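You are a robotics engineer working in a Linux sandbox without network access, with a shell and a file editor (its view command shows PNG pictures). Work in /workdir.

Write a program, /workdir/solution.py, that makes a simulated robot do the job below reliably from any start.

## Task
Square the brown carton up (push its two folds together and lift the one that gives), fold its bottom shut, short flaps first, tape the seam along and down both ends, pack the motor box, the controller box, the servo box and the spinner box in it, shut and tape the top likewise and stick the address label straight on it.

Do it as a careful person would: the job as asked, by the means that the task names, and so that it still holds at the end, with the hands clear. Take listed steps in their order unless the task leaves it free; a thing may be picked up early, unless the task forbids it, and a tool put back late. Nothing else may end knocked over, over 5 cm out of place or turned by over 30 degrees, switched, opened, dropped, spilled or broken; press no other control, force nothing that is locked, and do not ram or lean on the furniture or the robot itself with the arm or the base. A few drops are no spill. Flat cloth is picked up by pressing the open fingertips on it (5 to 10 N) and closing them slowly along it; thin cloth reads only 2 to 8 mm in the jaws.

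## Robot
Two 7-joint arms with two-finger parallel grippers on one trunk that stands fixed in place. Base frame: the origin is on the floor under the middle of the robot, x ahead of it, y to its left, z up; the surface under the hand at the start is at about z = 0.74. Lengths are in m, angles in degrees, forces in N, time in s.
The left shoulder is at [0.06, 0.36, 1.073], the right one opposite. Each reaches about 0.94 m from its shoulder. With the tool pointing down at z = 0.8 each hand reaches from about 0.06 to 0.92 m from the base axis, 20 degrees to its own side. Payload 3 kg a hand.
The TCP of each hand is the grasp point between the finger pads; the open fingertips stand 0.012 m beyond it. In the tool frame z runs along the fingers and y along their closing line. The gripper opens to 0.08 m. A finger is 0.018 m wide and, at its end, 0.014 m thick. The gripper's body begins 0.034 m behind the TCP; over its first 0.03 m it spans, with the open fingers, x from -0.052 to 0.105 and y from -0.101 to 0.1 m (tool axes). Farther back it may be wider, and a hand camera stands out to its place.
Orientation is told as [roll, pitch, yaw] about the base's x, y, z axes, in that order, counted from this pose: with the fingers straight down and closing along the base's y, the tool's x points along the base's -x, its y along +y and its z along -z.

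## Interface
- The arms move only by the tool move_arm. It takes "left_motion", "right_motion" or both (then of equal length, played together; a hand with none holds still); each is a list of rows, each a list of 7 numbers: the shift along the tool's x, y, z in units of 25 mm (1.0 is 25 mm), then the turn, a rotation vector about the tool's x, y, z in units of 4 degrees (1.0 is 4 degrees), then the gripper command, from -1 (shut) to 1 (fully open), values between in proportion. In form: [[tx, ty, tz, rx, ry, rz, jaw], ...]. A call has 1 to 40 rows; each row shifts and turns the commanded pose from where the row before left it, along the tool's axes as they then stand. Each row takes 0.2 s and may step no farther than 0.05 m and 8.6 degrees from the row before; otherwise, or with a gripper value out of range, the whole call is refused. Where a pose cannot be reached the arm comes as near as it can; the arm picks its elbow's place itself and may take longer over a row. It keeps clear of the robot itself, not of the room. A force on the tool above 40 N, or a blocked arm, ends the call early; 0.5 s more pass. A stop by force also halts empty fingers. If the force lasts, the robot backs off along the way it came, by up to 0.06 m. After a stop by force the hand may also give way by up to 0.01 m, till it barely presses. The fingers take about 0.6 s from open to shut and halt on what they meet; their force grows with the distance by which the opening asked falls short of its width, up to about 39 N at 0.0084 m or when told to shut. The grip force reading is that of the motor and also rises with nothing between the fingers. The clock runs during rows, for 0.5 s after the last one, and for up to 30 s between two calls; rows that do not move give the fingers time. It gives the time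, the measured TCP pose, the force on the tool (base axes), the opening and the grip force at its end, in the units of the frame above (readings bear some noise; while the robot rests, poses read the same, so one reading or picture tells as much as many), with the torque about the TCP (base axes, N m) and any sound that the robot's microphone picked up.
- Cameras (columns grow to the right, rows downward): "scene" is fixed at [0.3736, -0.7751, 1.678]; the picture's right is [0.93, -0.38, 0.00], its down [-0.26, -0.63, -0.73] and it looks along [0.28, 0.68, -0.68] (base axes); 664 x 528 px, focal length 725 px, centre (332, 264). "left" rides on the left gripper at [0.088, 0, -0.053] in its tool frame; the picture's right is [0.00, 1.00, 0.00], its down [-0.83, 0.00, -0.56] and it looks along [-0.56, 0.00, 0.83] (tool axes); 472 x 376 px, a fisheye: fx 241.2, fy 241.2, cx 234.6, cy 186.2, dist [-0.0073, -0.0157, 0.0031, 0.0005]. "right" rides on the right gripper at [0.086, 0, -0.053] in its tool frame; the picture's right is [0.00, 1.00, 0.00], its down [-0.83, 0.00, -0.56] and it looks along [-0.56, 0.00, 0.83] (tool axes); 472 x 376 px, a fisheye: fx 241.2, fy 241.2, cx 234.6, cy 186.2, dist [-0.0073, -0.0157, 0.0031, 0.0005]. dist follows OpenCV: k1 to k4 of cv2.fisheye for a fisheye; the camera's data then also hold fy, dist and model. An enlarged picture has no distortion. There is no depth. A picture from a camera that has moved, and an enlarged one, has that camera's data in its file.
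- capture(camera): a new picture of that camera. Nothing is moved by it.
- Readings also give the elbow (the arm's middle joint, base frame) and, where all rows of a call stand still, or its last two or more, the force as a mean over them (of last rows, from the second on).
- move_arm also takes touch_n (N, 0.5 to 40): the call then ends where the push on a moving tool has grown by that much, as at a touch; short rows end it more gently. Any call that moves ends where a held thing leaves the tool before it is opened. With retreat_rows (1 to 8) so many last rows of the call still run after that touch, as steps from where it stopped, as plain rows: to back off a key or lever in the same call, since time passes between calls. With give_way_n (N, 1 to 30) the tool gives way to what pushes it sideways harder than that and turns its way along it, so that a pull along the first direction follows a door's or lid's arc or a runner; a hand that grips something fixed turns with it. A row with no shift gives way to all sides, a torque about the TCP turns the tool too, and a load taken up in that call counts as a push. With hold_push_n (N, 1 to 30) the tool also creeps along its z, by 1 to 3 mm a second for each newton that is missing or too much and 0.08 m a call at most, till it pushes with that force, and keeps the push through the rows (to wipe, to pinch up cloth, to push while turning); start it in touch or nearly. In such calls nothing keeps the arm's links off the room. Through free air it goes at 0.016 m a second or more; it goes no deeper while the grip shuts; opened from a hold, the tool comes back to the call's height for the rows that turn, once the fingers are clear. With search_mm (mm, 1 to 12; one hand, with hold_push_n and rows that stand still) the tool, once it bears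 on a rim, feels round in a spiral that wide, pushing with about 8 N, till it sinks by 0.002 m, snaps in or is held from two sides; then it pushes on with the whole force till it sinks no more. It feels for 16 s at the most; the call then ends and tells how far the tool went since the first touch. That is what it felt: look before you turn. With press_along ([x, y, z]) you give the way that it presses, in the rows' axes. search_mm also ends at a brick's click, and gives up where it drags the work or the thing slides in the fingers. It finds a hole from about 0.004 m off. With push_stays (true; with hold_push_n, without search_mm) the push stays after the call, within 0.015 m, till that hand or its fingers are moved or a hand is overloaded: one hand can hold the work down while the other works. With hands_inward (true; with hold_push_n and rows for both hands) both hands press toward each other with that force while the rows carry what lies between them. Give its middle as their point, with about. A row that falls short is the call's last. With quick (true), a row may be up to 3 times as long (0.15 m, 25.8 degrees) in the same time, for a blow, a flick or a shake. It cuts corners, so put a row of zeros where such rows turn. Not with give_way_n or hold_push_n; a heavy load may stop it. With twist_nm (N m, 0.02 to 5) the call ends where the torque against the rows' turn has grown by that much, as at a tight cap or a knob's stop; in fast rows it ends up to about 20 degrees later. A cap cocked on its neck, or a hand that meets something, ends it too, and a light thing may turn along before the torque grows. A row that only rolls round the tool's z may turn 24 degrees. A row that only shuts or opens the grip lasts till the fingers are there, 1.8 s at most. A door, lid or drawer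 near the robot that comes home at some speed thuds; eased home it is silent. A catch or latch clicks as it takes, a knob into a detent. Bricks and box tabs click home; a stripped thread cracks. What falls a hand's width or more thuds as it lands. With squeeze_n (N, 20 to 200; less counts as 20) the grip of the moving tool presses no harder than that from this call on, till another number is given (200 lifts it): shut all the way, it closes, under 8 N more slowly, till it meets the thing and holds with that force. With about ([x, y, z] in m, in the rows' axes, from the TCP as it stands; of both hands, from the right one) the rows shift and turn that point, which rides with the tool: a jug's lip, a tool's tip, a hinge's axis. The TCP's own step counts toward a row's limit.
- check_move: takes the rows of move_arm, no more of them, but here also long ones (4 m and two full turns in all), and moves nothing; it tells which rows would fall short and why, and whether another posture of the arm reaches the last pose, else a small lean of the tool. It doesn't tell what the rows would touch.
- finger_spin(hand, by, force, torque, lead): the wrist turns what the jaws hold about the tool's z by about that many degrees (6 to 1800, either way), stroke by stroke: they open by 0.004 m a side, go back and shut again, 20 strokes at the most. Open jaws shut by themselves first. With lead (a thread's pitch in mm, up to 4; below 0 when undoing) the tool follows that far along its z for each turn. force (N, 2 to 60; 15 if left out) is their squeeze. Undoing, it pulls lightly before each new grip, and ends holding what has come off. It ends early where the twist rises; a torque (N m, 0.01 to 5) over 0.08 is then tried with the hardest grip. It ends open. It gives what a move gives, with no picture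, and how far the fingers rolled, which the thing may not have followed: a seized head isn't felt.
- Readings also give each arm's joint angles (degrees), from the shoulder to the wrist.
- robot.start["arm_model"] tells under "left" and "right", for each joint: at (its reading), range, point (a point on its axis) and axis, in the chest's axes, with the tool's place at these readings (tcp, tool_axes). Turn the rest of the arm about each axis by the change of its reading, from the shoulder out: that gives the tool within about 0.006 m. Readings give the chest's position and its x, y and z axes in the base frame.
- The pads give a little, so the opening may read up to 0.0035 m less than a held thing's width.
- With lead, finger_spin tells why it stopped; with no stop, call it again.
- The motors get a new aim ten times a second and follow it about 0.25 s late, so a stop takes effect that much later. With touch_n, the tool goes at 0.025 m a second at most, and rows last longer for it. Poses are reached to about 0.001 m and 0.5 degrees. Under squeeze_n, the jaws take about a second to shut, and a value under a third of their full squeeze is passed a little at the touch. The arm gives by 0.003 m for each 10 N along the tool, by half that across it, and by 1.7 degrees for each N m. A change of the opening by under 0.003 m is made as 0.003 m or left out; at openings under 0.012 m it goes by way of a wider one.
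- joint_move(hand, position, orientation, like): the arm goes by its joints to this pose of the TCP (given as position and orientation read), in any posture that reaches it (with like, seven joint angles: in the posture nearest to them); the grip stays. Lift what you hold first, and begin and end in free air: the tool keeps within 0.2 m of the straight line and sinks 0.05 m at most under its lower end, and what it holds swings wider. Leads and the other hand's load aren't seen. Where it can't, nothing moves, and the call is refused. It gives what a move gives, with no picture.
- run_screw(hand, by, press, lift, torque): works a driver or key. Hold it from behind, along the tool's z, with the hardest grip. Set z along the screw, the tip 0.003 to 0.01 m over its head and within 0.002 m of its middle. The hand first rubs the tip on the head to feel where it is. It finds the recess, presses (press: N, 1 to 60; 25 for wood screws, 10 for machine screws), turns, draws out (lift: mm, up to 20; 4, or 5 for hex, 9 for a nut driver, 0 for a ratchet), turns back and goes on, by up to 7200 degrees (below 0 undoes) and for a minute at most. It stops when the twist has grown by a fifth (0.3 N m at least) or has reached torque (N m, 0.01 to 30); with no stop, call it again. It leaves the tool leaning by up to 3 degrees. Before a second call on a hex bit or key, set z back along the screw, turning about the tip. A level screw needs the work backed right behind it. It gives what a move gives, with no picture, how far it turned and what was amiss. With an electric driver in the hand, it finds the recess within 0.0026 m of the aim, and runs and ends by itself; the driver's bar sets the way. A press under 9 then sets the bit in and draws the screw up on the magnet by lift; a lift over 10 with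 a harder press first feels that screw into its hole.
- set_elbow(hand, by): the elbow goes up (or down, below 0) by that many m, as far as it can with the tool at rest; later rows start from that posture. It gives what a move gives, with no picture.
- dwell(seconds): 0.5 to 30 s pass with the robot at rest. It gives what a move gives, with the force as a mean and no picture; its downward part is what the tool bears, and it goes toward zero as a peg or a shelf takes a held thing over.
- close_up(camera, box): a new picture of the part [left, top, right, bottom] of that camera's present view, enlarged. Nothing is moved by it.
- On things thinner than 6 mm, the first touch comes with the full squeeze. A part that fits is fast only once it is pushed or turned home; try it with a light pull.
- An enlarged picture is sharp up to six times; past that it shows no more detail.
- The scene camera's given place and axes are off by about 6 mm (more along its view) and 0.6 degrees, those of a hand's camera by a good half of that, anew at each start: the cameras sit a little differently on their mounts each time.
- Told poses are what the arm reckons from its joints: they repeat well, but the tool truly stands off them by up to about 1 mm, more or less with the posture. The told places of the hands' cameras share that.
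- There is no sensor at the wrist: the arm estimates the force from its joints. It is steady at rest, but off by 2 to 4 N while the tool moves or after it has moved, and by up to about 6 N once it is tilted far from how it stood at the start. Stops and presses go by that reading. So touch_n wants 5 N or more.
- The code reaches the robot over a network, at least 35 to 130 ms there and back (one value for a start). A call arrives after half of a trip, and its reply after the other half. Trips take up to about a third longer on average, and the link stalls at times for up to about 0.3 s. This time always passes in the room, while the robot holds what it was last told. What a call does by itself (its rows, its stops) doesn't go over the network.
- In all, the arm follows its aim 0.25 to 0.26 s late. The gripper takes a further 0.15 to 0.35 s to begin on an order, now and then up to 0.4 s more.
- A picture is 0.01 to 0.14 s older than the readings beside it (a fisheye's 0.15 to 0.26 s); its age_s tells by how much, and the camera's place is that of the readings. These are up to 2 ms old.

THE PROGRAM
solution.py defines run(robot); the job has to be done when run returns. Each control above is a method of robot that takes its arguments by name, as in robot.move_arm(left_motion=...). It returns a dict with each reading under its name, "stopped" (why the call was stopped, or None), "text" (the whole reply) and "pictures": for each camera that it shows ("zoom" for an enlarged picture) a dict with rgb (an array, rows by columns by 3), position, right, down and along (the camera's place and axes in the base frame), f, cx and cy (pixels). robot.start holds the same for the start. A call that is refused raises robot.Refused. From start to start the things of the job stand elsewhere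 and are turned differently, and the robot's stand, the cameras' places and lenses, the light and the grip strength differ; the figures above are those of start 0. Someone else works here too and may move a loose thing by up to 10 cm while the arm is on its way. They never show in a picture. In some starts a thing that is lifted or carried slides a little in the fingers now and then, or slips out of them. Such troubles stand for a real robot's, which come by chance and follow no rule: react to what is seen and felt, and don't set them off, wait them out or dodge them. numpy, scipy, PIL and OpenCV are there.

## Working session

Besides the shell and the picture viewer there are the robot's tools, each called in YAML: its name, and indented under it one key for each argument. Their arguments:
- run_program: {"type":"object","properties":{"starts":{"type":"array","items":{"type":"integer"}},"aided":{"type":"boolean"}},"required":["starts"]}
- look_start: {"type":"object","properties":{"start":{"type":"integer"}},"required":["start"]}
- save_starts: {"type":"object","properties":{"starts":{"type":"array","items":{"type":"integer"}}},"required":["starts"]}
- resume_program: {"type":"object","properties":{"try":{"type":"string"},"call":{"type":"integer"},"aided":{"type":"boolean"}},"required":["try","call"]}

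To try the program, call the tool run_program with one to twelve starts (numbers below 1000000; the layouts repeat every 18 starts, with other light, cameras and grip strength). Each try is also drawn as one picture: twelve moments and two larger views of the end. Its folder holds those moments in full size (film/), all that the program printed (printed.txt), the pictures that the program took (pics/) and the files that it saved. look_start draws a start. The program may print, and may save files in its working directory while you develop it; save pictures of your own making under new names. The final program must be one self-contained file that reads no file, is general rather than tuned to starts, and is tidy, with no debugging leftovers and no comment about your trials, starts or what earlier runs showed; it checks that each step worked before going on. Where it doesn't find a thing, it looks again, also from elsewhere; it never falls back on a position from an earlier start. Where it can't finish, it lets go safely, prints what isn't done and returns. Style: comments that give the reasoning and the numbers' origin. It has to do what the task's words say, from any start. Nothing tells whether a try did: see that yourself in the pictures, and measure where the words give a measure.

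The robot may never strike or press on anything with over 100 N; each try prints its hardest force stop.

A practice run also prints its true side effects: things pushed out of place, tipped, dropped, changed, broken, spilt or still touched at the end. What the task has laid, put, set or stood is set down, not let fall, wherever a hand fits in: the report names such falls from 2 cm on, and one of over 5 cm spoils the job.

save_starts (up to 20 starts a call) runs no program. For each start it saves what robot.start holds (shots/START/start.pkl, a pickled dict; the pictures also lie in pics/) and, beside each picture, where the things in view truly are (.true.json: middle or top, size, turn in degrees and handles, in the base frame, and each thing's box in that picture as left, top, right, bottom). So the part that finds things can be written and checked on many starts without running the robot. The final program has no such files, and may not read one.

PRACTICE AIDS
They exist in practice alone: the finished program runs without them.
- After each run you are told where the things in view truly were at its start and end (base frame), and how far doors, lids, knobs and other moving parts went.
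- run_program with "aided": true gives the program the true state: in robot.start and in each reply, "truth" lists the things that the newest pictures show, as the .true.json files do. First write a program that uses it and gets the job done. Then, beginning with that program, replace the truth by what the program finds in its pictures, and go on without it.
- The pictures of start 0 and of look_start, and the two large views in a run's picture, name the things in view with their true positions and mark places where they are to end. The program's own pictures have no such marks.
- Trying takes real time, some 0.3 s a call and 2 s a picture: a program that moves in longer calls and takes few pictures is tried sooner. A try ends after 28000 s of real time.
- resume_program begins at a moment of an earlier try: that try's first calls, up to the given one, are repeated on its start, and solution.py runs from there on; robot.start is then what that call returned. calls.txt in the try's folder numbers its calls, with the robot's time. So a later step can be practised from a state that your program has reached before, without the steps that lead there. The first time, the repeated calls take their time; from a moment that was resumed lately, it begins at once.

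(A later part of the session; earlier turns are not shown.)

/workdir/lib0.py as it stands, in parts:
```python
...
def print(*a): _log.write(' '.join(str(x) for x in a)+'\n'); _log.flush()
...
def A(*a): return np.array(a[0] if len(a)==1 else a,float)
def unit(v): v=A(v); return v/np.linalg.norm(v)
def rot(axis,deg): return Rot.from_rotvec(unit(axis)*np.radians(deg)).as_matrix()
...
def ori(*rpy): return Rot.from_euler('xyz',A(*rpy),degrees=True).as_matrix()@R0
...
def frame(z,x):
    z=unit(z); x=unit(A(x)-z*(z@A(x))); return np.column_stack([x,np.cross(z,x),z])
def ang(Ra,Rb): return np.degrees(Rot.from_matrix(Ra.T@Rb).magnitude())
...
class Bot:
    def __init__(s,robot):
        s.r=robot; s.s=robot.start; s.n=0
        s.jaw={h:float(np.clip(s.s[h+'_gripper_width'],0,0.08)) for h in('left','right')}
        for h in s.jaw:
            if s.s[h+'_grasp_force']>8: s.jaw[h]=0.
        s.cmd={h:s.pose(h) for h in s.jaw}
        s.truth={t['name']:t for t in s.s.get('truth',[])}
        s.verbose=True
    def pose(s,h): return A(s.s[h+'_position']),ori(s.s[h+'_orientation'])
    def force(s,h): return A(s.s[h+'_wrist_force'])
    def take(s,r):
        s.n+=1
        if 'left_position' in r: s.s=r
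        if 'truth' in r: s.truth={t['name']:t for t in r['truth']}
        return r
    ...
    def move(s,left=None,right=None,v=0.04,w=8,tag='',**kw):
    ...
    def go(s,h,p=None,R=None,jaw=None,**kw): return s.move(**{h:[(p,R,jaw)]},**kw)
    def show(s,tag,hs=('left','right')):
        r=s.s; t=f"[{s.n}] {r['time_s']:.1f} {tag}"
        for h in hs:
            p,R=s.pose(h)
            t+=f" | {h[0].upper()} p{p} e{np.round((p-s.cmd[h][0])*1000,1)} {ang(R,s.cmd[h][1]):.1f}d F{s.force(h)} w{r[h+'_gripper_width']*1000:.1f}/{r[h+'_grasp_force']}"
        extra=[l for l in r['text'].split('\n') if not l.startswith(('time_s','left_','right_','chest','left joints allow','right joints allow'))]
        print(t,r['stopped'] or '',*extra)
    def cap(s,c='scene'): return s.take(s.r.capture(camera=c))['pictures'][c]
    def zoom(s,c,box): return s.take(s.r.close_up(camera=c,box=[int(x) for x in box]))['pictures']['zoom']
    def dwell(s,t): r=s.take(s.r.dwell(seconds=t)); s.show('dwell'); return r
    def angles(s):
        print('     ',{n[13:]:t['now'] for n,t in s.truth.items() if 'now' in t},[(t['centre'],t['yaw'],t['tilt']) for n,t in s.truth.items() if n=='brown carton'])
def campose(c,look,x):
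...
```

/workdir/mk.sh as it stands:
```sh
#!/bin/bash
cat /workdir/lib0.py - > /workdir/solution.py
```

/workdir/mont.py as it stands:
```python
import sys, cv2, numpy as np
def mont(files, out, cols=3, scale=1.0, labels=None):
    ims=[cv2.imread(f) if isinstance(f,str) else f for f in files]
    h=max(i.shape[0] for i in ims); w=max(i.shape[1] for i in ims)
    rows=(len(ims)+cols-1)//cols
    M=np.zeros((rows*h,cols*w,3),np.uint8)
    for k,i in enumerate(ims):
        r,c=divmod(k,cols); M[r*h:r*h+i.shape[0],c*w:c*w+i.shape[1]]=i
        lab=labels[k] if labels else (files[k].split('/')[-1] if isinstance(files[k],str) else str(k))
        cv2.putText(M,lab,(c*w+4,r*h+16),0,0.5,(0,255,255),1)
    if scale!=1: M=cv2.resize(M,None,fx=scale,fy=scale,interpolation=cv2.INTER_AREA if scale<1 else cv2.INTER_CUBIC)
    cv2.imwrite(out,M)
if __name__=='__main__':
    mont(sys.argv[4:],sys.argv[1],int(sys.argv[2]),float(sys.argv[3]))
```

View /workdir/v/a.png

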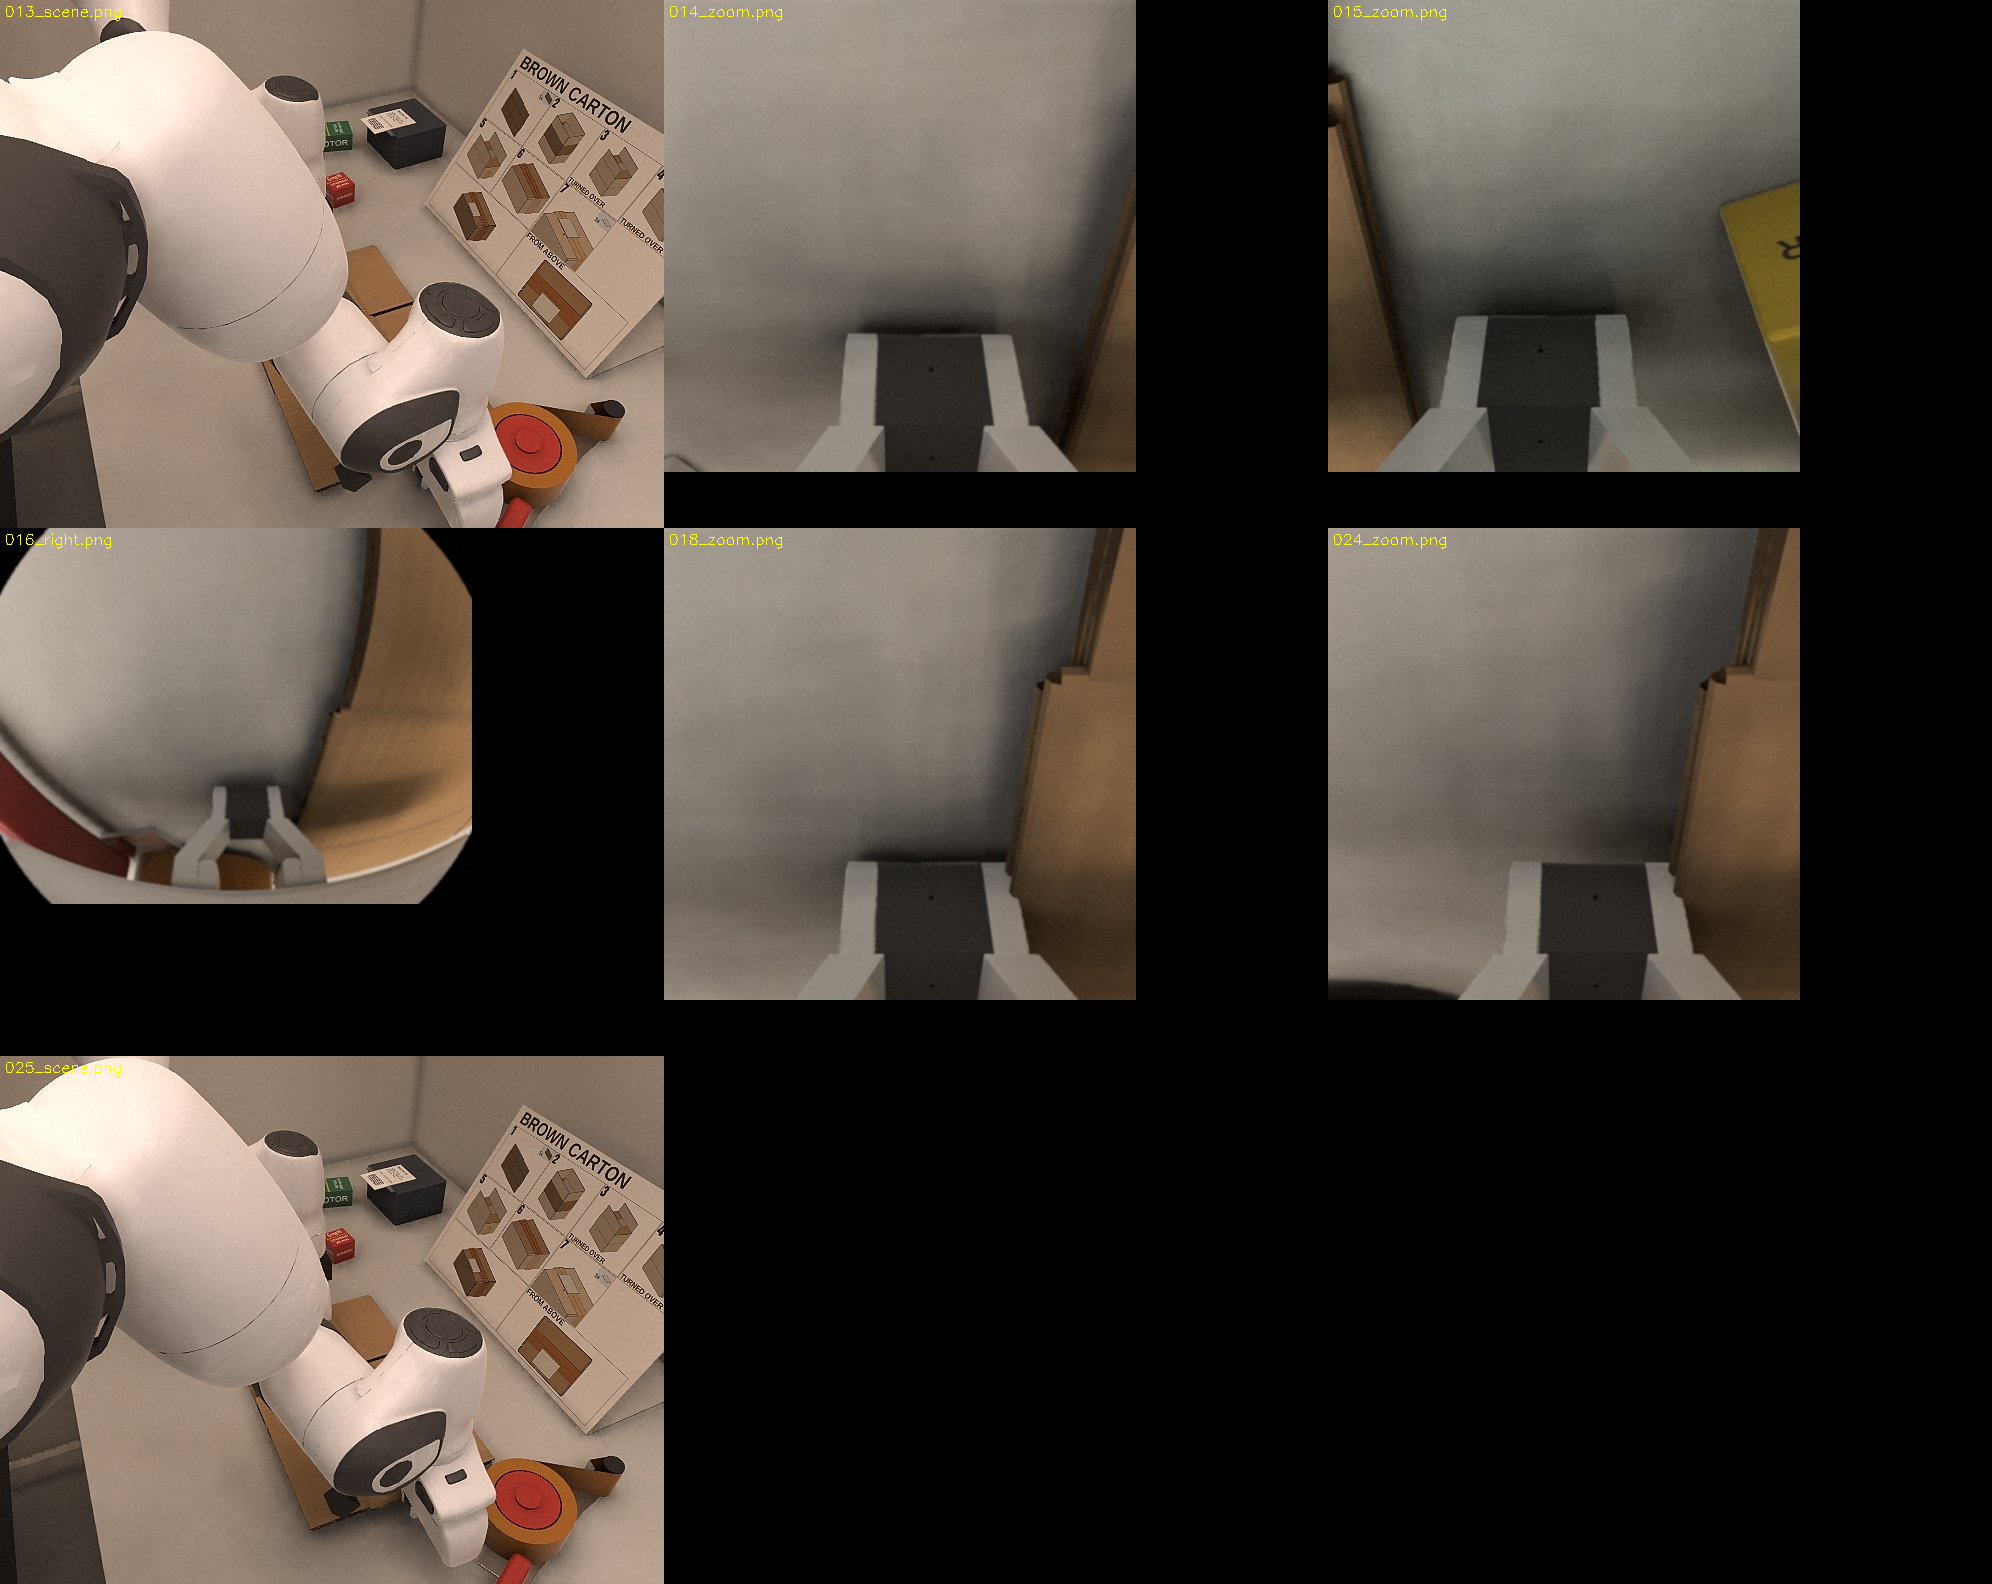

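```bash
cd /workdir; python3 - <<'E'
s=open('lib0.py').read()
s=s.replace("print(t,r['stopped'] or '',*extra)","print(t,('STOP '+r['stopped'][11:75]) if r['stopped'] else '',*[e[:160] for e in extra if not e.startswith('stopped in')])")
s=s.replace("print('     ',{n[13:]:t['now'] for n,t in s.truth.items() if 'now' in t},[(t['centre'],t['yaw'],t['tilt']) for n,t in s.truth.items() if n=='brown carton'])",
"print('     ',' '.join(''.join(w[0] for w in n[13:].replace('back','kack').split()[:2])+'='+str(int(t['now'])) for n,t in sorted(s.truth.items()) if 'now' in t),[(t['centre'],t['yaw'],t['tilt']) for n,t in s.truth.items() if n=='brown carton'])")
s=s.replace("if 'truth' in r: s.truth={t['name']:t for t in r['truth']}","if 'truth' in r: s.truth={t['name']:t for t in r['truth']}; s.known.update(s.truth)")
s=s.replace("        s.verbose=True","        s.verbose=True; s.known=dict(s.truth)")
open('lib0.py','w').write(s)
E
cat > last.sh <<'E'
#!/bin/bash
# last.sh [cols scale [glob]] : print log of the newest run, montage of its pictures
cd /workdir; d=$(ls -d runs/* | tail -1); echo $d; cat $d/log.txt 2>/dev/null | cut -c1-260; tail -5 $d/printed.txt | cut -c1-300
if [ -n "$1" ]; then python3 mont.py v/a.png $1 $2 $(ls $d/pics/*${3}*.png | grep -v 000_); fi
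E
chmod +x last.sh
./mk.sh <<'E'
def run(robot):
    b=Bot(robot)
    c=b.truth['brown carton']; yaw=c['yaw']; ex=rot(Z,yaw)@X; C=A(c['centre']); C[2]=0.74
    lf=C-0.11*ex; rf=C+0.26*ex
    Ro=ori(0,0,yaw+90)
    b.move(left=[(lf-0.025*ex+0.12*Z,Ro,0)],right=[(rf+0.025*ex+0.12*Z,Ro,0)])
    b.move(left=[(lf-0.025*ex+0.025*Z,)],right=[(rf+0.025*ex+0.025*Z,)])
    b.move(left=[(lf-0.016*ex+0.014*Z,)],right=[(rf+0.016*ex+0.014*Z,)])
    p=rf+0.016*ex+0.014*Z
    for i in range(14):
        b.go('right',p-0.0015*(i+1)*ex,v=0.002); b.angles()
        if b.truth['brown carton left wall']['now']>4: break
    pv=C+0.11*ex+0.003*Z; q=b.pose('right')[0]-pv
    print(q)
    for a in (5,10,15,20,30,40,50,60,70,80,90):
        t=np.radians(a)
        b.go('right',pv+(0.15*np.cos(t)+0.011)*ex+(0.15*np.sin(t)+0.008)*Z,v=0.01); b.angles()
    b.cap('scene'); b.cap('left'); b.cap('right')
    b.go('right',b.cmd['right'][0]+0.1*ex+0.03*Z,v=0.02); b.angles()
    b.dwell(2); b.angles()
E
```

```text
(no output)
```

run_program:
  starts: [15]
  aided: true

```text
start 15: the program ran to its end; ended at 32 s after 33 calls; force stops 0; side effects: none; picture: runs/006_start15/film.png
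truly, at the start (base frame, m): brown carton middle [0.557, -0.014, 0.742], turned -97.0 degrees; motor box middle [0.553, 0.176, 0.759], turned 133.0 degrees; brown carton inside top [0.515, -0.009, 0.818], turned -97.0 degrees; controller box middle [0.615, 0.366, 0.752], turned 172.0 degrees; servo box middle [0.74, 0.17, 0.755], turned 126.0 degrees; spinner box middle [0.753, 0.278, 0.76], turned 90.0 degrees; address label middle [0.868, 0.314, 0.815], turned -92.0 degrees; brown carton back wall middle [0.538, -0.163, 0.751], turned to 178.0 degrees (shut 90.0, open 0.0); brown carton back top flap middle [0.624, -0.174, 0.751], turned to 0.0 degrees (shut 90.0, open 0.0); brown carton back bottom flap middle [0.452, -0.152, 0.751], turned to 0.0 degrees (shut 90.0, open 0.0); brown carton front top flap middle [0.643, -0.025, 0.742], turned to 0.0 degrees (shut 90.0, open 0.0); brown carton left wall middle [0.561, 0.021, 0.748], turned to 2.0 degrees (shut 90.0, open 0.0); brown carton front bottom flap middle [0.471, -0.003, 0.742], turned to 0.0 degrees (shut 90.0, open 0.0); brown carton left top flap middle [0.643, 0.01, 0.748], turned to 0.0 degrees (shut 90.0, open 0.0); brown carton left bottom flap middle [0.48, 0.031, 0.748], turned to 0.0 degrees (shut 90.0, open 0.0); red tape gun middle [0.641, -0.413, 0.769], turned 35.0 degrees
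truly, at the end (base frame, m): brown carton middle [0.557, -0.011, 0.742], turned -97.0 degrees; motor box middle [0.553, 0.176, 0.759], turned 133.0 degrees; brown carton inside top [0.515, -0.006, 0.819], turned -97.0 degrees; controller box middle [0.615, 0.366, 0.752], turned 172.0 degrees; servo box middle [0.74, 0.17, 0.755], turned 126.0 degrees; spinner box middle [0.753, 0.278, 0.76], turned 90.0 degrees; address label middle [0.868, 0.314, 0.815], turned -92.0 degrees; brown carton left wall middle [0.561, 0.024, 0.748], turned to 2.0 degrees (shut 90.0, open 0.0); brown carton left top flap middle [0.643, 0.014, 0.748], turned to 0.0 degrees (shut 90.0, open 0.0); brown carton left bottom flap middle [0.479, 0.034, 0.748], turned to 0.0 degrees (shut 90.0, open 0.0); brown carton front top flap middle [0.643, -0.021, 0.742], turned to 0.0 degrees (shut 90.0, open 0.0); brown carton front bottom flap middle [0.471, 0.0, 0.742], turned to -0.0 degrees (shut 90.0, open 0.0); brown carton back wall middle [0.539, -0.16, 0.751], turned to 178.0 degrees (shut 90.0, open 0.0); brown carton back top flap middle [0.624, -0.17, 0.751], turned to 0.0 degrees (shut 90.0, open 0.0); brown carton back bottom flap middle [0.453, -0.149, 0.751], turned to 0.0 degrees (shut 90.0, open 0.0); red tape gun middle [0.641, -0.413, 0.769], turned 35.0 degrees
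truly, parts that move: brown carton back wall turns from 90 (shut) to 0 (open) degrees: 178 at the start, 178 to 178 on the way, 178 at the end; brown carton back top flap turns from 90 (shut) to 0 (open) degrees: 0 at the start, 0 to 0 on the way, 0 at the end; brown carton back bottom flap turns from 90 (shut) to 0 (open) degrees: 0 at the start, 0 to 0 on the way, 0 at the end; brown carton front top flap turns from 90 (shut) to 0 (open) degrees: 0 at the start, 0 to 0 on the way, 0 at the end; brown carton left wall turns from 90 (shut) to 0 (open) degrees: 2 at the start, 2 to 2 on the way, 2 at the end; brown carton front bottom flap turns from 90 (shut) to 0 (open) degrees: 0 at the start, 0 to 0 on the way, -0 at the end; brown carton left top flap turns from 90 (shut) to 0 (open) degrees: 0 at the start, 0 to 0 on the way, 0 at the end; brown carton left bottom flap turns from 90 (shut) to 0 (open) degrees: 0 at the start, 0 to 0 on the way, 0 at the end
```

```bash
/workdir/last.sh 3 0.7
```

```text
runs/006_start15
[1] 2.2  | L p[0.5729 0.1201 0.8606] e[-0.6  0.1  0.6] 0.2d F[ 0.1 -0.1  1.4] w0.0/28.8 | R p[ 0.5224 -0.2965  0.8603] e[0.1 0.4 0.3] 0.2d F[ 0.6 -0.8  0.6] w0.0/27.2 
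[2] 3.4  | L p[0.5731 0.1198 0.7662] e[-0.4 -0.2  1.2] 0.2d F[-0.5 -0.5 -0.2] w0.0/28.3 | R p[ 0.5222 -0.2969  0.7656] e[-0.1 -0.   0.6] 0.1d F[ 0.  -0.8  0.3] w0.0/26.8 
[3] 4.1  | L p[0.5724 0.1116 0.7536] e[ 0.   0.5 -0.4] 0.2d F[-0.4  0.3  1.6] w0.0/28.3 | R p[ 0.5237 -0.288   0.7537] e[ 0.3 -0.1 -0.3] 0.1d F[-0.5 -2.   0.3] w0.0/27.6 
[4] 4.9  | R p[ 0.5236 -0.2868  0.7539] e[ 0.1 -0.3 -0.1] 0.2d F[ 1.  -2.5 -0.1] w0.0/27.0 
      kb=0 kt=0 kw=178 fb=0 ft=0 lb=0 lt=0 lw=2 [([0.557, -0.014, 0.742], -97.0, 0)]
[5] 5.7  | R p[ 0.5234 -0.2852  0.754 ] e[-0.3 -0.2  0. ] 0.2d F[ 0.9 -1.8  0.4] w0.0/26.7 
      kb=0 kt=0 kw=178 fb=0 ft=0 lb=0 lt=0 lw=2 [([0.557, -0.014, 0.742], -97.0, 0)]
[6] 6.5  | R p[ 0.5243 -0.2836  0.7538] e[ 0.4 -0.1 -0.2] 0.1d F[ 0.3 -1.3 -0.6] w0.0/26.5 
      kb=0 kt=0 kw=178 fb=0 ft=0 lb=0 lt=0 lw=2 [([0.557, -0.013, 0.742], -97.0, 0)]
[7] 7.3  | R p[ 0.524  -0.2823  0.7539] e[-0.1 -0.3 -0.1] 0.2d F[ 0.4 -1.3  0.5] w0.0/26.3 
      kb=0 kt=0 kw=178 fb=0 ft=0 lb=0 lt=0 lw=2 [([0.557, -0.012, 0.742], -97.0, 0)]
[8] 8.1  | R p[ 0.5249 -0.2807  0.7541] e[ 0.6 -0.2  0.1] 0.1d F[ 0.8 -1.8 -1.7] w0.0/26.5 
      kb=0 kt=0 kw=178 fb=0 ft=0 lb=0 lt=0 lw=2 [([0.557, -0.01, 0.742], -97.0, 0)]
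[9] 8.9  | R p[ 0.5247 -0.2794  0.754 ] e[ 0.2 -0.4  0. ] 0.1d F[ 0.3 -3.8 -1. ] w0.0/27.0 
      kb=0 kt=0 kw=178 fb=0 ft=0 lb=0 lt=0 lw=2 [([0.557, -0.009, 0.742], -97.0, 0)]
[10] 9.6  | R p[ 0.5245 -0.279   0.754 ] e[-0.1 -1.5  0. ] 0.0d F[-0.3 -6.5 -1.5] w0.0/26.8 
      kb=0 kt=0 kw=178 fb=0 ft=0 lb=0 lt=0 lw=2 [([0.557, -0.009, 0.742], -97.0, 0)]
[11] 10.4  | R p[ 0.5249 -0.2782  0.754 ] e[ 0.1 -2.2  0. ] 0.0d F[-0.1 -9.3 -0.6] w0.0/26.5 
      kb=0 kt=0 kw=178 fb=0 ft=0 lb=0 lt=0 lw=2 [([0.558, -0.008, 0.742], -97.0, 0)]
[12] 11.2  | R p[ 0.5249 -0.2773  0.7541] e[-0.1 -2.8  0.1] 0.1d F[ -1.3 -10.   -0.3] w0.0/26.5 
      kb=0 kt=0 kw=178 fb=0 ft=0 lb=0 lt=0 lw=2 [([0.558, -0.007, 0.742], -97.0, 0)]
[13] 12.0  | R p[ 0.5246 -0.2764  0.7538] e[-0.6 -3.3 -0.2] 0.1d F[ -0.5 -11.    0.9] w0.0/26.8 
      kb=0 kt=0 kw=178 fb=0 ft=0 lb=0 lt=0 lw=2 [([0.558, -0.007, 0.742], -97.0, 0)]
[14] 12.8  | R p[ 0.525  -0.2758  0.7541] e[-0.4 -4.2  0.1] 0.2d F[ -1.4 -13.7   1.3] w0.0/26.3 
      kb=0 kt=0 kw=178 fb=0 ft=0 lb=0 lt=0 lw=2 [([0.558, -0.006, 0.742], -97.0, 0)]
[15] 13.6  | R p[ 0.5254 -0.2753  0.7542] e[-0.2 -5.2  0.2] 0.2d F[ -1.  -13.3   1.2] w0.0/26.8 
      kb=0 kt=0 kw=178 fb=0 ft=0 lb=0 lt=0 lw=2 [([0.558, -0.005, 0.742], -97.0, 0)]
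[16] 14.4  | R p[ 0.5251 -0.2741  0.754 ] e[-0.6 -5.5  0. ] 0.3d F[ -2.6 -14.8   1. ] w0.0/26.5 
      kb=0 kt=0 kw=178 fb=0 ft=0 lb=0 lt=0 lw=2 [([0.558, -0.004, 0.742], -97.0, 0)]
[17] 15.2  | R p[ 0.5255 -0.2733  0.7542] e[-0.4 -6.2  0.2] 0.4d F[ -2.3 -17.1   0.4] w0.0/27.2 
      kb=0 kt=0 kw=178 fb=0 ft=0 lb=0 lt=0 lw=2 [([0.559, -0.003, 0.742], -97.0, 0)]
[-0.0181 -0.1501  0.0112]
[18] 16.1  | R p[ 0.5237 -0.2821  0.7642] e[-0.3  0.3  0.1] 0.2d F[ 1.6  0.2 -0.7] w0.0/27.0 
      kb=0 kt=0 kw=178 fb=0 ft=0 lb=0 lt=0 lw=2 [([0.557, -0.011, 0.742], -97.0, 0)]
[19] 17.3  | R p[ 0.5246 -0.2805  0.7774] e[0.3 0.2 0.4] 0.2d F[ 0.9 -1.2 -2.4] w0.0/26.2 
      kb=0 kt=0 kw=178 fb=0 ft=0 lb=0 lt=0 lw=2 [([0.557, -0.011, 0.742], -97.0, 0)]
[20] 18.3  | R p[ 0.525  -0.2778  0.7904] e[0.4 0.1 0.6] 0.2d F[ 0.8 -1.4 -1.7] w0.0/26.4 
      kb=0 kt=0 kw=178 fb=0 ft=0 lb=0 lt=0 lw=2 [([0.557, -0.011, 0.742], -97.0, 0)]
[21] 19.3  | R p[ 0.5251 -0.2738  0.8027] e[0.  0.2 0.4] 0.2d F[ 0.7 -1.4 -1.3] w0.0/26.7 
      kb=0 kt=0 kw=178 fb=0 ft=0 lb=0 lt=0 lw=2 [([0.557, -0.011, 0.742], -97.0, 0)]
[22] 20.4  | R p[ 0.5269 -0.2626  0.826 ] e[0.5 0.4 0. ] 0.1d F[ 1.1 -1.5 -0.9] w0.0/26.7 
      kb=0 kt=0 kw=178 fb=0 ft=0 lb=0 lt=0 lw=2 [([0.557, -0.011, 0.742], -97.0, 0)]
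[23] 21.6  | R p[ 0.5284 -0.2478  0.8473] e[ 0.1  0.3 -0.1] 0.1d F[ 0.7 -0.1 -0.5] w0.0/26.9 
      kb=0 kt=0 kw=178 fb=0 ft=0 lb=0 lt=0 lw=2 [([0.557, -0.011, 0.742], -97.0, 0)]
[24] 22.8  | R p[ 0.5307 -0.2292  0.8655] e[ 0.2  0.6 -0.4] 0.1d F[ 0.8 -1.9 -1.7] w0.0/27.0 
      kb=0 kt=0 kw=178 fb=0 ft=0 lb=0 lt=0 lw=2 [([0.557, -0.011, 0.742], -97.0, 0)]
[25] 24.0  | R p[ 0.5335 -0.2082  0.8816] e[0.4 0.3 0.7] 0.1d F[ 0.9 -0.9 -1.8] w0.0/26.7 
      kb=0 kt=0 kw=178 fb=0 ft=0 lb=0 lt=0 lw=2 [([0.557, -0.011, 0.742], -97.0, 0)]
[26] 25.2  | R p[ 0.5358 -0.1846  0.8923] e[-0.2  0.4  0.3] 0.1d F[ 0.1 -1.5 -0.5] w0.0/26.0 
      kb=0 kt=0 kw=178 fb=0 ft=0 lb=0 lt=0 lw=2 [([0.557, -0.011, 0.742], -97.0, 0)]
[27] 26.4  | R p[ 0.5394 -0.1597  0.8987] e[ 0.3  0.3 -0. ] 0.1d F[-0.5 -2.6 -0.7] w0.0/26.3 
      kb=0 kt=0 kw=178 fb=0 ft=0 lb=0 lt=0 lw=2 [([0.557, -0.011, 0.742], -97.0, 0)]
[28] 27.6  | R p[ 0.5421 -0.1339  0.9013] e[-0.2  0.2  0.3] 0.1d F[-0.8 -2.  -0.3] w0.0/26.5 
      kb=0 kt=0 kw=178 fb=0 ft=0 lb=0 lt=0 lw=2 [([0.557, -0.011, 0.742], -97.0, 0)]
[32] 29.6  | R p[ 0.5304 -0.2334  0.9313] e[ 0.3 -0.   0.3] 0.2d F[1.1 1.1 0.3] w0.0/26.6 
      kb=0 kt=0 kw=178 fb=0 ft=0 lb=0 lt=0 lw=2 [([0.557, -0.011, 0.742], -97.0, 0)]
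[33] 32.2 dwell | L p[0.5723 0.1112 0.754 ] e[-0.1  0.1  0. ] 0.3d F[-0.6 -0.4  0. ] w0.0/28.4 | R p[ 0.5305 -0.2334  0.9313] e[ 0.4 -0.   0.3] 0.1d F[1.3 1.  0.2] w0.0/27.2 
      kb=0 kt=0 kw=178 fb=0 ft=0 lb=0 lt=0 lw=2 [([0.557, -0.011, 0.742], -97.0, 0)]
```

View /workdir/v/a.png

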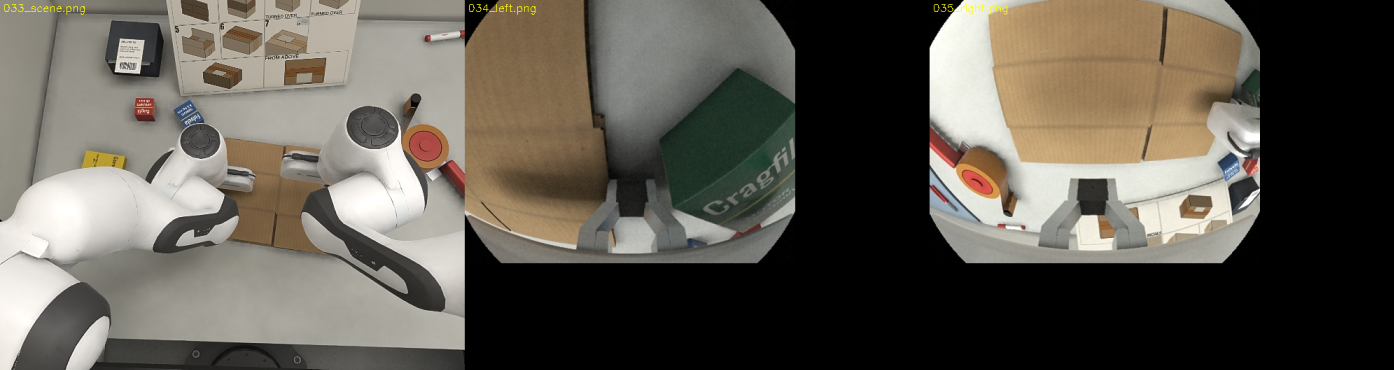

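```bash
cd /workdir; python3 - <<'E'
s=open('lib0.py').read()
s=s.replace("""t+=f" | {h[0].upper()} p{p} e{np.round((p-s.cmd[h][0])*1000,1)} {ang(R,s.cmd[h][1]):.1f}d F{s.force(h)} w{r[h+'_gripper_width']*1000:.1f}/{r[h+'_grasp_force']}\"""",
"""f=lambda v,d=0:','.join(f'{x:.{d}f}' for x in v)
            t+=f" {h[0].upper()} {f(p*1000)} e{f((p-s.cmd[h][0])*1000)} F{f(s.force(h))} w{r[h+'_gripper_width']*1000:.1f}\"""")
s=s.replace("""t=f"[{s.n}] {r['time_s']:.1f} {tag}\"""","""t=f"[{s.n}]{tag}\"""")
s=s.replace("if not e.startswith('stopped in')])","if not e.startswith('stopped in')],'|',s.angtxt())")
s=s.replace("    def angles(s):\n        print('     ',","    def angles(s): print('    ',s.angtxt())\n    def angtxt(s):\n        return ' '.join(map(str,(")
s=s.replace("[(t['centre'],t['yaw'],t['tilt']) for n,t in s.truth.items() if n=='brown carton'])","*[f\"C{','.join(str(round(x*1000)) for x in t['centre'])} y{t['yaw']:.0f} t{t['tilt']}\" for n,t in s.truth.items() if n=='brown carton'])))")
open('lib0.py','w').write(s)
E
./mk.sh <<'E'
def run(robot):
    b=Bot(robot)
    c=b.truth['brown carton']; yaw=c['yaw']; ex=rot(Z,yaw)@X
    p=b.cmd['right'][0]
    for a in (3,4,6,8,11,15,20,30,40,50,60,70,80,90):
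        t=np.radians(a); t0=np.radians(2)
        relax=0.009*np.clip((a-8)/22,0,1)
        b.go('right',p+(0.147*(np.cos(t)-np.cos(t0))+relax)*ex+0.147*(np.sin(t)-np.sin(t0))*Z,v=0.01)
    b.cap('left'); b.cap('scene')
    b.go('right',b.cmd['right'][0]+0.1*ex+0.03*Z,v=0.02)
    b.dwell(2)
E
```

```text
(no output)
```

resume_program:
  try: "006_start15"
  call: 17
  aided: true

```text
start 15: the program ran to its end; ended at 35 s after 18 calls; force stops 5, the hardest at 49 N; side effects: none; picture: runs/007_start15/film.png
truly, at the start (base frame, m): brown carton middle [0.557, -0.014, 0.742], turned -97.0 degrees; motor box middle [0.553, 0.176, 0.759], turned 133.0 degrees; brown carton inside top [0.515, -0.009, 0.818], turned -97.0 degrees; controller box middle [0.615, 0.366, 0.752], turned 172.0 degrees; servo box middle [0.74, 0.17, 0.755], turned 126.0 degrees; spinner box middle [0.753, 0.278, 0.76], turned 90.0 degrees; address label middle [0.868, 0.314, 0.815], turned -92.0 degrees; brown carton back wall middle [0.538, -0.163, 0.751], turned to 178.0 degrees (shut 90.0, open 0.0); brown carton back top flap middle [0.624, -0.174, 0.751], turned to 0.0 degrees (shut 90.0, open 0.0); brown carton back bottom flap middle [0.452, -0.152, 0.751], turned to 0.0 degrees (shut 90.0, open 0.0); brown carton front top flap middle [0.643, -0.025, 0.742], turned to 0.0 degrees (shut 90.0, open 0.0); brown carton left wall middle [0.561, 0.021, 0.748], turned to 2.0 degrees (shut 90.0, open 0.0); brown carton front bottom flap middle [0.471, -0.003, 0.742], turned to 0.0 degrees (shut 90.0, open 0.0); brown carton left top flap middle [0.643, 0.01, 0.748], turned to 0.0 degrees (shut 90.0, open 0.0); brown carton left bottom flap middle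 [0.48, 0.031, 0.748], turned to 0.0 degrees (shut 90.0, open 0.0); red tape gun middle [0.641, -0.413, 0.769], turned 35.0 degrees
truly, at the end (base frame, m): brown carton middle [0.57, 0.042, 0.742], turned -97.0 degrees; motor box middle [0.556, 0.216, 0.759], turned 136.0 degrees; brown carton inside top [0.528, 0.047, 0.819], turned -97.0 degrees; controller box middle [0.615, 0.366, 0.752], turned 172.0 degrees; servo box middle [0.74, 0.17, 0.755], turned 126.0 degrees; spinner box middle [0.753, 0.278, 0.76], turned 90.0 degrees; address label middle [0.868, 0.314, 0.815], turned -92.0 degrees; brown carton left wall middle [0.574, 0.077, 0.75], turned to 3.1 degrees (shut 90.0, open 0.0); brown carton left top flap middle [0.656, 0.067, 0.75], turned to 0.0 degrees (shut 90.0, open 0.0); brown carton left bottom flap middle [0.493, 0.087, 0.75], turned to 0.0 degrees (shut 90.0, open 0.0); brown carton front top flap middle [0.656, 0.031, 0.742], turned to -0.0 degrees (shut 90.0, open 0.0); brown carton front bottom flap middle [0.484, 0.053, 0.742], turned to -0.0 degrees (shut 90.0, open 0.0); brown carton right wall middle [0.547, -0.142, 0.746], turned to 3.1 degrees (shut 90.0, open 0.0); red tape gun middle [0.641, -0.413, 0.769], turned 35.0 degrees; brown carton right top flap middle [0.629, -0.152, 0.746], turned to -0.0 degrees (shut 90.0, open 0.0); brown carton right bottom flap middle [0.465, -0.131, 0.746], turned to -0.0 degrees (shut 90.0, open 0.0)
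truly, parts that move: brown carton back wall turns from 90 (shut) to 0 (open) degrees: 178 at the start, 154.8 to 178 on the way, 176.9 at the end; brown carton back top flap turns from 90 (shut) to 0 (open) degrees: 0 at the start, 0 to 0 on the way, 0 at the end; brown carton back bottom flap turns from 90 (shut) to 0 (open) degrees: 0 at the start, 0 to 0 on the way, 0 at the end; brown carton front top flap turns from 90 (shut) to 0 (open) degrees: 0 at the start, 0 to 0 on the way, -0 at the end; brown carton left wall turns from 90 (shut) to 0 (open) degrees: 2 at the start, 2 to 25.2 on the way, 3.1 at the end; brown carton front bottom flap turns from 90 (shut) to 0 (open) degrees: 0 at the start, 0 to 0 on the way, -0 at the end; brown carton left top flap turns from 90 (shut) to 0 (open) degrees: 0 at the start, 0 to 0 on the way, 0 at the end; brown carton left bottom flap turns from 90 (shut) to 0 (open) degrees: 0 at the start, 0 to 0 on the way, 0 at the end
```

```bash
/workdir/last.sh 3 0.8
```

```text
runs/007_start15
[1] R 526,-273,756 e-0,0,-1 F-1,-16,-1 w0.0  | kb=0 kt=0 kw=178 fb=0 ft=0 lb=0 lt=0 lw=2 C559,-3,742 y-97 t0
[2] R 525,-273,758 e-0,0,-1 F0,-15,-1 w0.0  | kb=0 kt=0 kw=176 fb=0 ft=0 lb=0 lt=0 lw=3 C559,-3,742 y-97 t0
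[3] R 526,-272,764 e0,0,-0 F-1,-14,-2 w0.0  | kb=0 kt=0 kw=174 fb=0 ft=0 lb=0 lt=0 lw=5 C559,-3,742 y-97 t0
[4] R 526,-272,770 e-0,0,0 F-1,-16,-1 w0.0  | kb=0 kt=0 kw=172 fb=0 ft=0 lb=0 lt=0 lw=8 C559,-3,742 y-97 t0
[5] R 526,-271,777 e0,1,0 F-2,-14,-1 w0.0  | kb=0 kt=0 kw=169 fb=0 ft=0 lb=0 lt=0 lw=10 C559,-4,742 y-97 t0
[6] R 526,-269,787 e1,2,-0 F-1,-13,-0 w0.0  | kb=0 kt=0 kw=165 fb=0 ft=0 lb=0 lt=0 lw=14 C559,-4,742 y-97 t0
[7] R 526,-267,799 e-0,2,-0 F0,-11,0 w0.0  | kb=0 kt=0 kw=160 fb=0 ft=0 lb=0 lt=0 lw=19 C558,-6,742 y-97 t0
[8] R 527,-261,822 e0,2,-0 F-0,-10,-0 w0.0  | kb=0 kt=0 kw=154 fb=0 ft=0 lb=0 lt=0 lw=25 C558,-6,745 y-97 t2
[9] R 529,-251,844 e0,-3,1 F-1,-25,1 w0.0  | kb=0 kt=0 kw=158 fb=0 ft=0 lb=0 lt=0 lw=21 C560,-1,754 y-97 t7
[10] R 531,-244,861 e0,-13,-0 F-0,-10,1 w0.0 STOP row 3 (right hand): the force on the tool passed its limit at 40 stops so far: 1, the hardest at 40 N | kb=0 kt=0 kw=161 fb=0 ft=0 lb=0 lt=0 lw=18 C561,7,761 y-97 t10
[11] R 534,-227,876 e0,-18,0 F-0,-8,3 w0.0 STOP row 4 (right hand): the force on the tool passed its limit at 42 stops so far: 2, the hardest at 42 N | kb=0 kt=0 kw=163 fb=0 ft=0 lb=0 lt=0 lw=16 C564,20,768 y-97 t14
[12] R 536,-214,887 e-0,-27,-0 F1,-8,1 w0.0 STOP row 5 (right hand): the force on the tool passed its limit at 44 stops so far: 3, the hardest at 44 N | kb=0 kt=0 kw=164 fb=0 ft=0 lb=0 lt=0 lw=15 C566,31,772 y-97 t16
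[13] R 540,-200,894 e0,-38,0 F-0,-8,2 w0.0 STOP row 5 (right hand): the force on the tool passed its limit at 47 stops so far: 4, the hardest at 47 N | kb=0 kt=0 kw=163 fb=0 ft=0 lb=0 lt=0 lw=16 C569,42,773 y-97 t17
[14] R 542,-187,897 e-0,-50,1 F1,-9,1 w0.0 STOP row 5 (right hand): the force on the tool passed its limit at 49 stops so far: 5, the hardest at 49 N | kb=0 kt=0 kw=162 fb=0 ft=0 lb=0 lt=0 lw=18 C572,52,773 y-97 t17
[17] R 529,-284,927 e-1,2,-1 F1,0,-1 w0.0  stops so far: 5, the hardest at 49 N | kw=176 fb=0 ft=0 lb=0 lt=0 lw=3 rb=0 rt=0 C570,42,742 y-97 t0
[18]dwell L 586,169,755 e13,52,1 F-0,0,0 w0.0 R 529,-283,927 e-1,3,-1 F1,0,-1 w0.0  stops so far: 5, the hardest at 49 N | kw=176 fb=0 ft=0 lb=0 lt=0 lw=3 rb=0 rt=0 C570,42,742 y-97 t0
```

View /workdir/v/a.png

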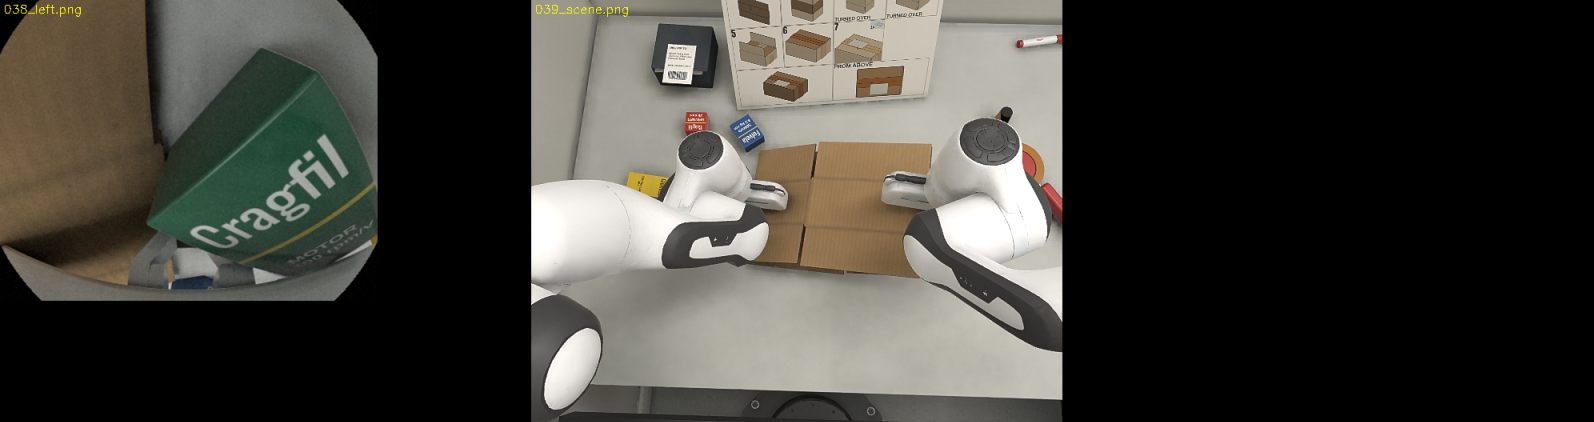

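```bash
cd /workdir; cat >> lib0.py <<'E'
def proj(pic,P):
    d=np.atleast_2d(P)-pic['position']; x,y,z=d@pic['right'],d@pic['down'],d@pic['along']
    if pic.get('model')=='fisheye':
        r=np.hypot(x,y)+1e-12; t=np.arctan2(r,z); k=pic['dist']; td=t*(1+k[0]*t**2+k[1]*t**4+k[2]*t**6+k[3]*t**8)
        return np.c_[pic['cx']+pic['f']*td*x/r,pic['cy']+pic['fy']*td*y/r]
    return np.c_[pic['cx']+pic['f']*x/z,pic['cy']+pic['f']*y/z]
def zoom_at(b,c,pic,P,rad):
    u,v=proj(pic,P)[0]; r=rad*pic['f']/np.linalg.norm(A(P)-pic['position']); H,W=pic['rgb'].shape[:2]
    return b.zoom(c,[max(0,u-r),max(0,v-r),min(W,u+r),min(H,v+r)])
E
./mk.sh <<'E'
import pickle
def run(robot):
    b=Bot(robot); sc=b.s['pictures']['scene']; out=[]
    b.go('right',[0.5,-0.45,1.0])
    p=A(0.62,-0.02,1.0); d=unit(p+0.1*Y-sc['position']); z=unit(-Y+d*d[1]); s=np.cross(d,z)
    for x,j in ((-d,0),(s,0),(-s,0),(-d,0.08)):
        R=frame(z,x)
        b.go('left',p,R,j); b.dwell(0.5)
        q,R=b.pose('left'); out.append((q,R,zoom_at(b,'scene',sc,q-0.1*z,0.16)))
    pickle.dump(out,open('hand.pkl','wb'))
E
```

```text
(no output)
```

run_program:
  starts: [15]

```text
start 15: the program ran to its end; ended at 19 s after 13 calls; force stops 0; side effects: none; picture: runs/008_start15/film.png
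truly, at the start (base frame, m): brown carton middle [0.557, -0.014, 0.742], turned -97.0 degrees; motor box middle [0.553, 0.176, 0.759], turned 133.0 degrees; brown carton inside top [0.515, -0.009, 0.818], turned -97.0 degrees; controller box middle [0.615, 0.366, 0.752], turned 172.0 degrees; servo box middle [0.74, 0.17, 0.755], turned 126.0 degrees; spinner box middle [0.753, 0.278, 0.76], turned 90.0 degrees; address label middle [0.868, 0.314, 0.815], turned -92.0 degrees; brown carton back wall middle [0.538, -0.163, 0.751], turned to 178.0 degrees (shut 90.0, open 0.0); brown carton back top flap middle [0.624, -0.174, 0.751], turned to 0.0 degrees (shut 90.0, open 0.0); brown carton back bottom flap middle [0.452, -0.152, 0.751], turned to 0.0 degrees (shut 90.0, open 0.0); brown carton front top flap middle [0.643, -0.025, 0.742], turned to 0.0 degrees (shut 90.0, open 0.0); brown carton left wall middle [0.561, 0.021, 0.748], turned to 2.0 degrees (shut 90.0, open 0.0); brown carton front bottom flap middle [0.471, -0.003, 0.742], turned to 0.0 degrees (shut 90.0, open 0.0); brown carton left top flap middle [0.643, 0.01, 0.748], turned to 0.0 degrees (shut 90.0, open 0.0); brown carton left bottom flap middle [0.48, 0.031, 0.748], turned to 0.0 degrees (shut 90.0, open 0.0); red tape gun middle [0.641, -0.413, 0.769], turned 35.0 degrees
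truly, at the end (base frame, m): brown carton middle [0.557, -0.014, 0.742], turned -97.0 degrees; motor box middle [0.553, 0.176, 0.759], turned 133.0 degrees; brown carton inside top [0.515, -0.009, 0.818], turned -97.0 degrees; controller box middle [0.615, 0.366, 0.752], turned 172.0 degrees; servo box middle [0.74, 0.17, 0.755], turned 126.0 degrees; spinner box middle [0.753, 0.278, 0.76], turned 90.0 degrees; address label middle [0.868, 0.314, 0.815], turned -92.0 degrees; brown carton left top flap middle [0.643, 0.01, 0.748], turned to 0.0 degrees (shut 90.0, open 0.0); brown carton front top flap middle [0.643, -0.025, 0.742], turned to 0.0 degrees (shut 90.0, open 0.0); brown carton left wall middle [0.561, 0.021, 0.748], turned to 2.0 degrees (shut 90.0, open 0.0); red tape gun middle [0.641, -0.413, 0.769], turned 35.0 degrees; brown carton left bottom flap middle [0.48, 0.031, 0.748], turned to 0.0 degrees (shut 90.0, open 0.0); brown carton back top flap middle [0.624, -0.174, 0.751], turned to 0.0 degrees (shut 90.0, open 0.0); brown carton front bottom flap middle [0.471, -0.003, 0.742], turned to 0.0 degrees (shut 90.0, open 0.0); brown carton back wall middle [0.538, -0.163, 0.751], turned to 178.0 degrees (shut 90.0, open 0.0); brown carton right top flap middle [0.615, -0.208, 0.744], turned to -0.0 degrees (shut 90.0, open 0.0)
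truly, parts that move: brown carton back wall turns from 90 (shut) to 0 (open) degrees: 178 at the start, 178 to 178 on the way, 178 at the end; brown carton back top flap turns from 90 (shut) to 0 (open) degrees: 0 at the start, 0 to 0 on the way, 0 at the end; brown carton back bottom flap turns from 90 (shut) to 0 (open) degrees: 0 at the start, 0 to 0 on the way, 0 at the end; brown carton front top flap turns from 90 (shut) to 0 (open) degrees: 0 at the start, 0 to 0 on the way, 0 at the end; brown carton left wall turns from 90 (shut) to 0 (open) degrees: 2 at the start, 2 to 2 on the way, 2 at the end; brown carton front bottom flap turns from 90 (shut) to 0 (open) degrees: 0 at the start, 0 to 0 on the way, 0 at the end; brown carton left top flap turns from 90 (shut) to 0 (open) degrees: 0 at the start, 0 to 0 on the way, 0 at the end; brown carton left bottom flap turns from 90 (shut) to 0 (open) degrees: 0 at the start, 0 to 0 on the way, 0 at the end
```

```bash
cd /workdir; ./last.sh; cat > /tmp/h.py <<'E'
import pickle,glob,sys,cv2,numpy as np
sys.path.insert(0,'/workdir')
from mont import mont
d=sorted(glob.glob('/workdir/runs/*'))[-1]
ims=[]
for q,R,pic in pickle.load(open(d+'/hand.pkl','rb')):
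    v=q-pic['position']; a=0 if abs(R[:,0]@v)<abs(R[:,1]@v) else 1
    zz,ww=np.meshgrid(np.arange(-0.27,0.03,1/3000),np.arange(-0.12,0.12,1/3000))
    P=q+zz[...,None]*R[:,2]+ww[...,None]*R[:,a]-pic['position']
    u=pic['cx']+pic['f']*(P@pic['right'])/(P@pic['along']); w=pic['cy']+pic['f']*(P@pic['down'])/(P@pic['along'])
    im=cv2.remap(pic['rgb'][...,::-1].copy(),u.astype('f4'),w.astype('f4'),1)
    for k in range(-26,4,2):
        x=int((k/100+0.27)*3000); cv2.line(im,(x,0),(x,720),(255,0,0) if k else (0,0,255),1); cv2.putText(im,str(k),(x+2,712),0,0.45,(0,255,255))
    for k in range(-10,12,2):
        y=int((k/100+0.12)*3000); cv2.line(im,(0,y),(900,y),(255,0,0) if k else (0,0,255),1); cv2.putText(im,'xy'[a]+str(k),(2,y-2),0,0.45,(0,255,255))
    ims.append(im)
mont(ims,'/workdir/v/a.png',2,1)
E
python3 /tmp/h.py
```

```text
runs/008_start15
[1] R 500,-450,1000 e0,0,0 F1,0,0 w80.0  | 
[2] L 620,-19,1000 e-0,1,0 F2,-1,1 w0.0  | 
[3]dwell L 620,-20,1000 e-0,0,0 F3,-2,1 w0.0 R 500,-449,1000 e0,1,0 F1,-1,0 w80.0  | 
[5] L 620,-20,1000 e0,0,0 F3,-2,2 w0.0  | 
[6]dwell L 620,-20,1000 e0,-0,0 F3,-2,2 w0.0 R 500,-449,1000 e0,1,0 F1,-0,1 w80.0  | 
[8] L 620,-21,1000 e0,-1,-0 F2,-4,2 w0.0 STOP row 1 (left hand): the arm was blocked; the commanded pose is no the left forearm leant on something, up to 36 N stops so far: 1 | 
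[9]dwell L 620,-21,1000 e0,0,-0 F2,-3,2 w0.0 R 500,-449,1000 e0,1,0 F0,-2,-0 w80.0  the left forearm leant on something, up to 12 N stops so far: 1 | 
[11] L 620,-19,1000 e-0,1,-0 F2,-2,0 w79.7  stops so far: 1 | 
[12]dwell L 620,-19,1000 e-0,1,-0 F2,-2,0 w79.7 R 500,-448,1000 e0,2,0 F0,-2,-0 w80.0  stops so far: 1 | 
```

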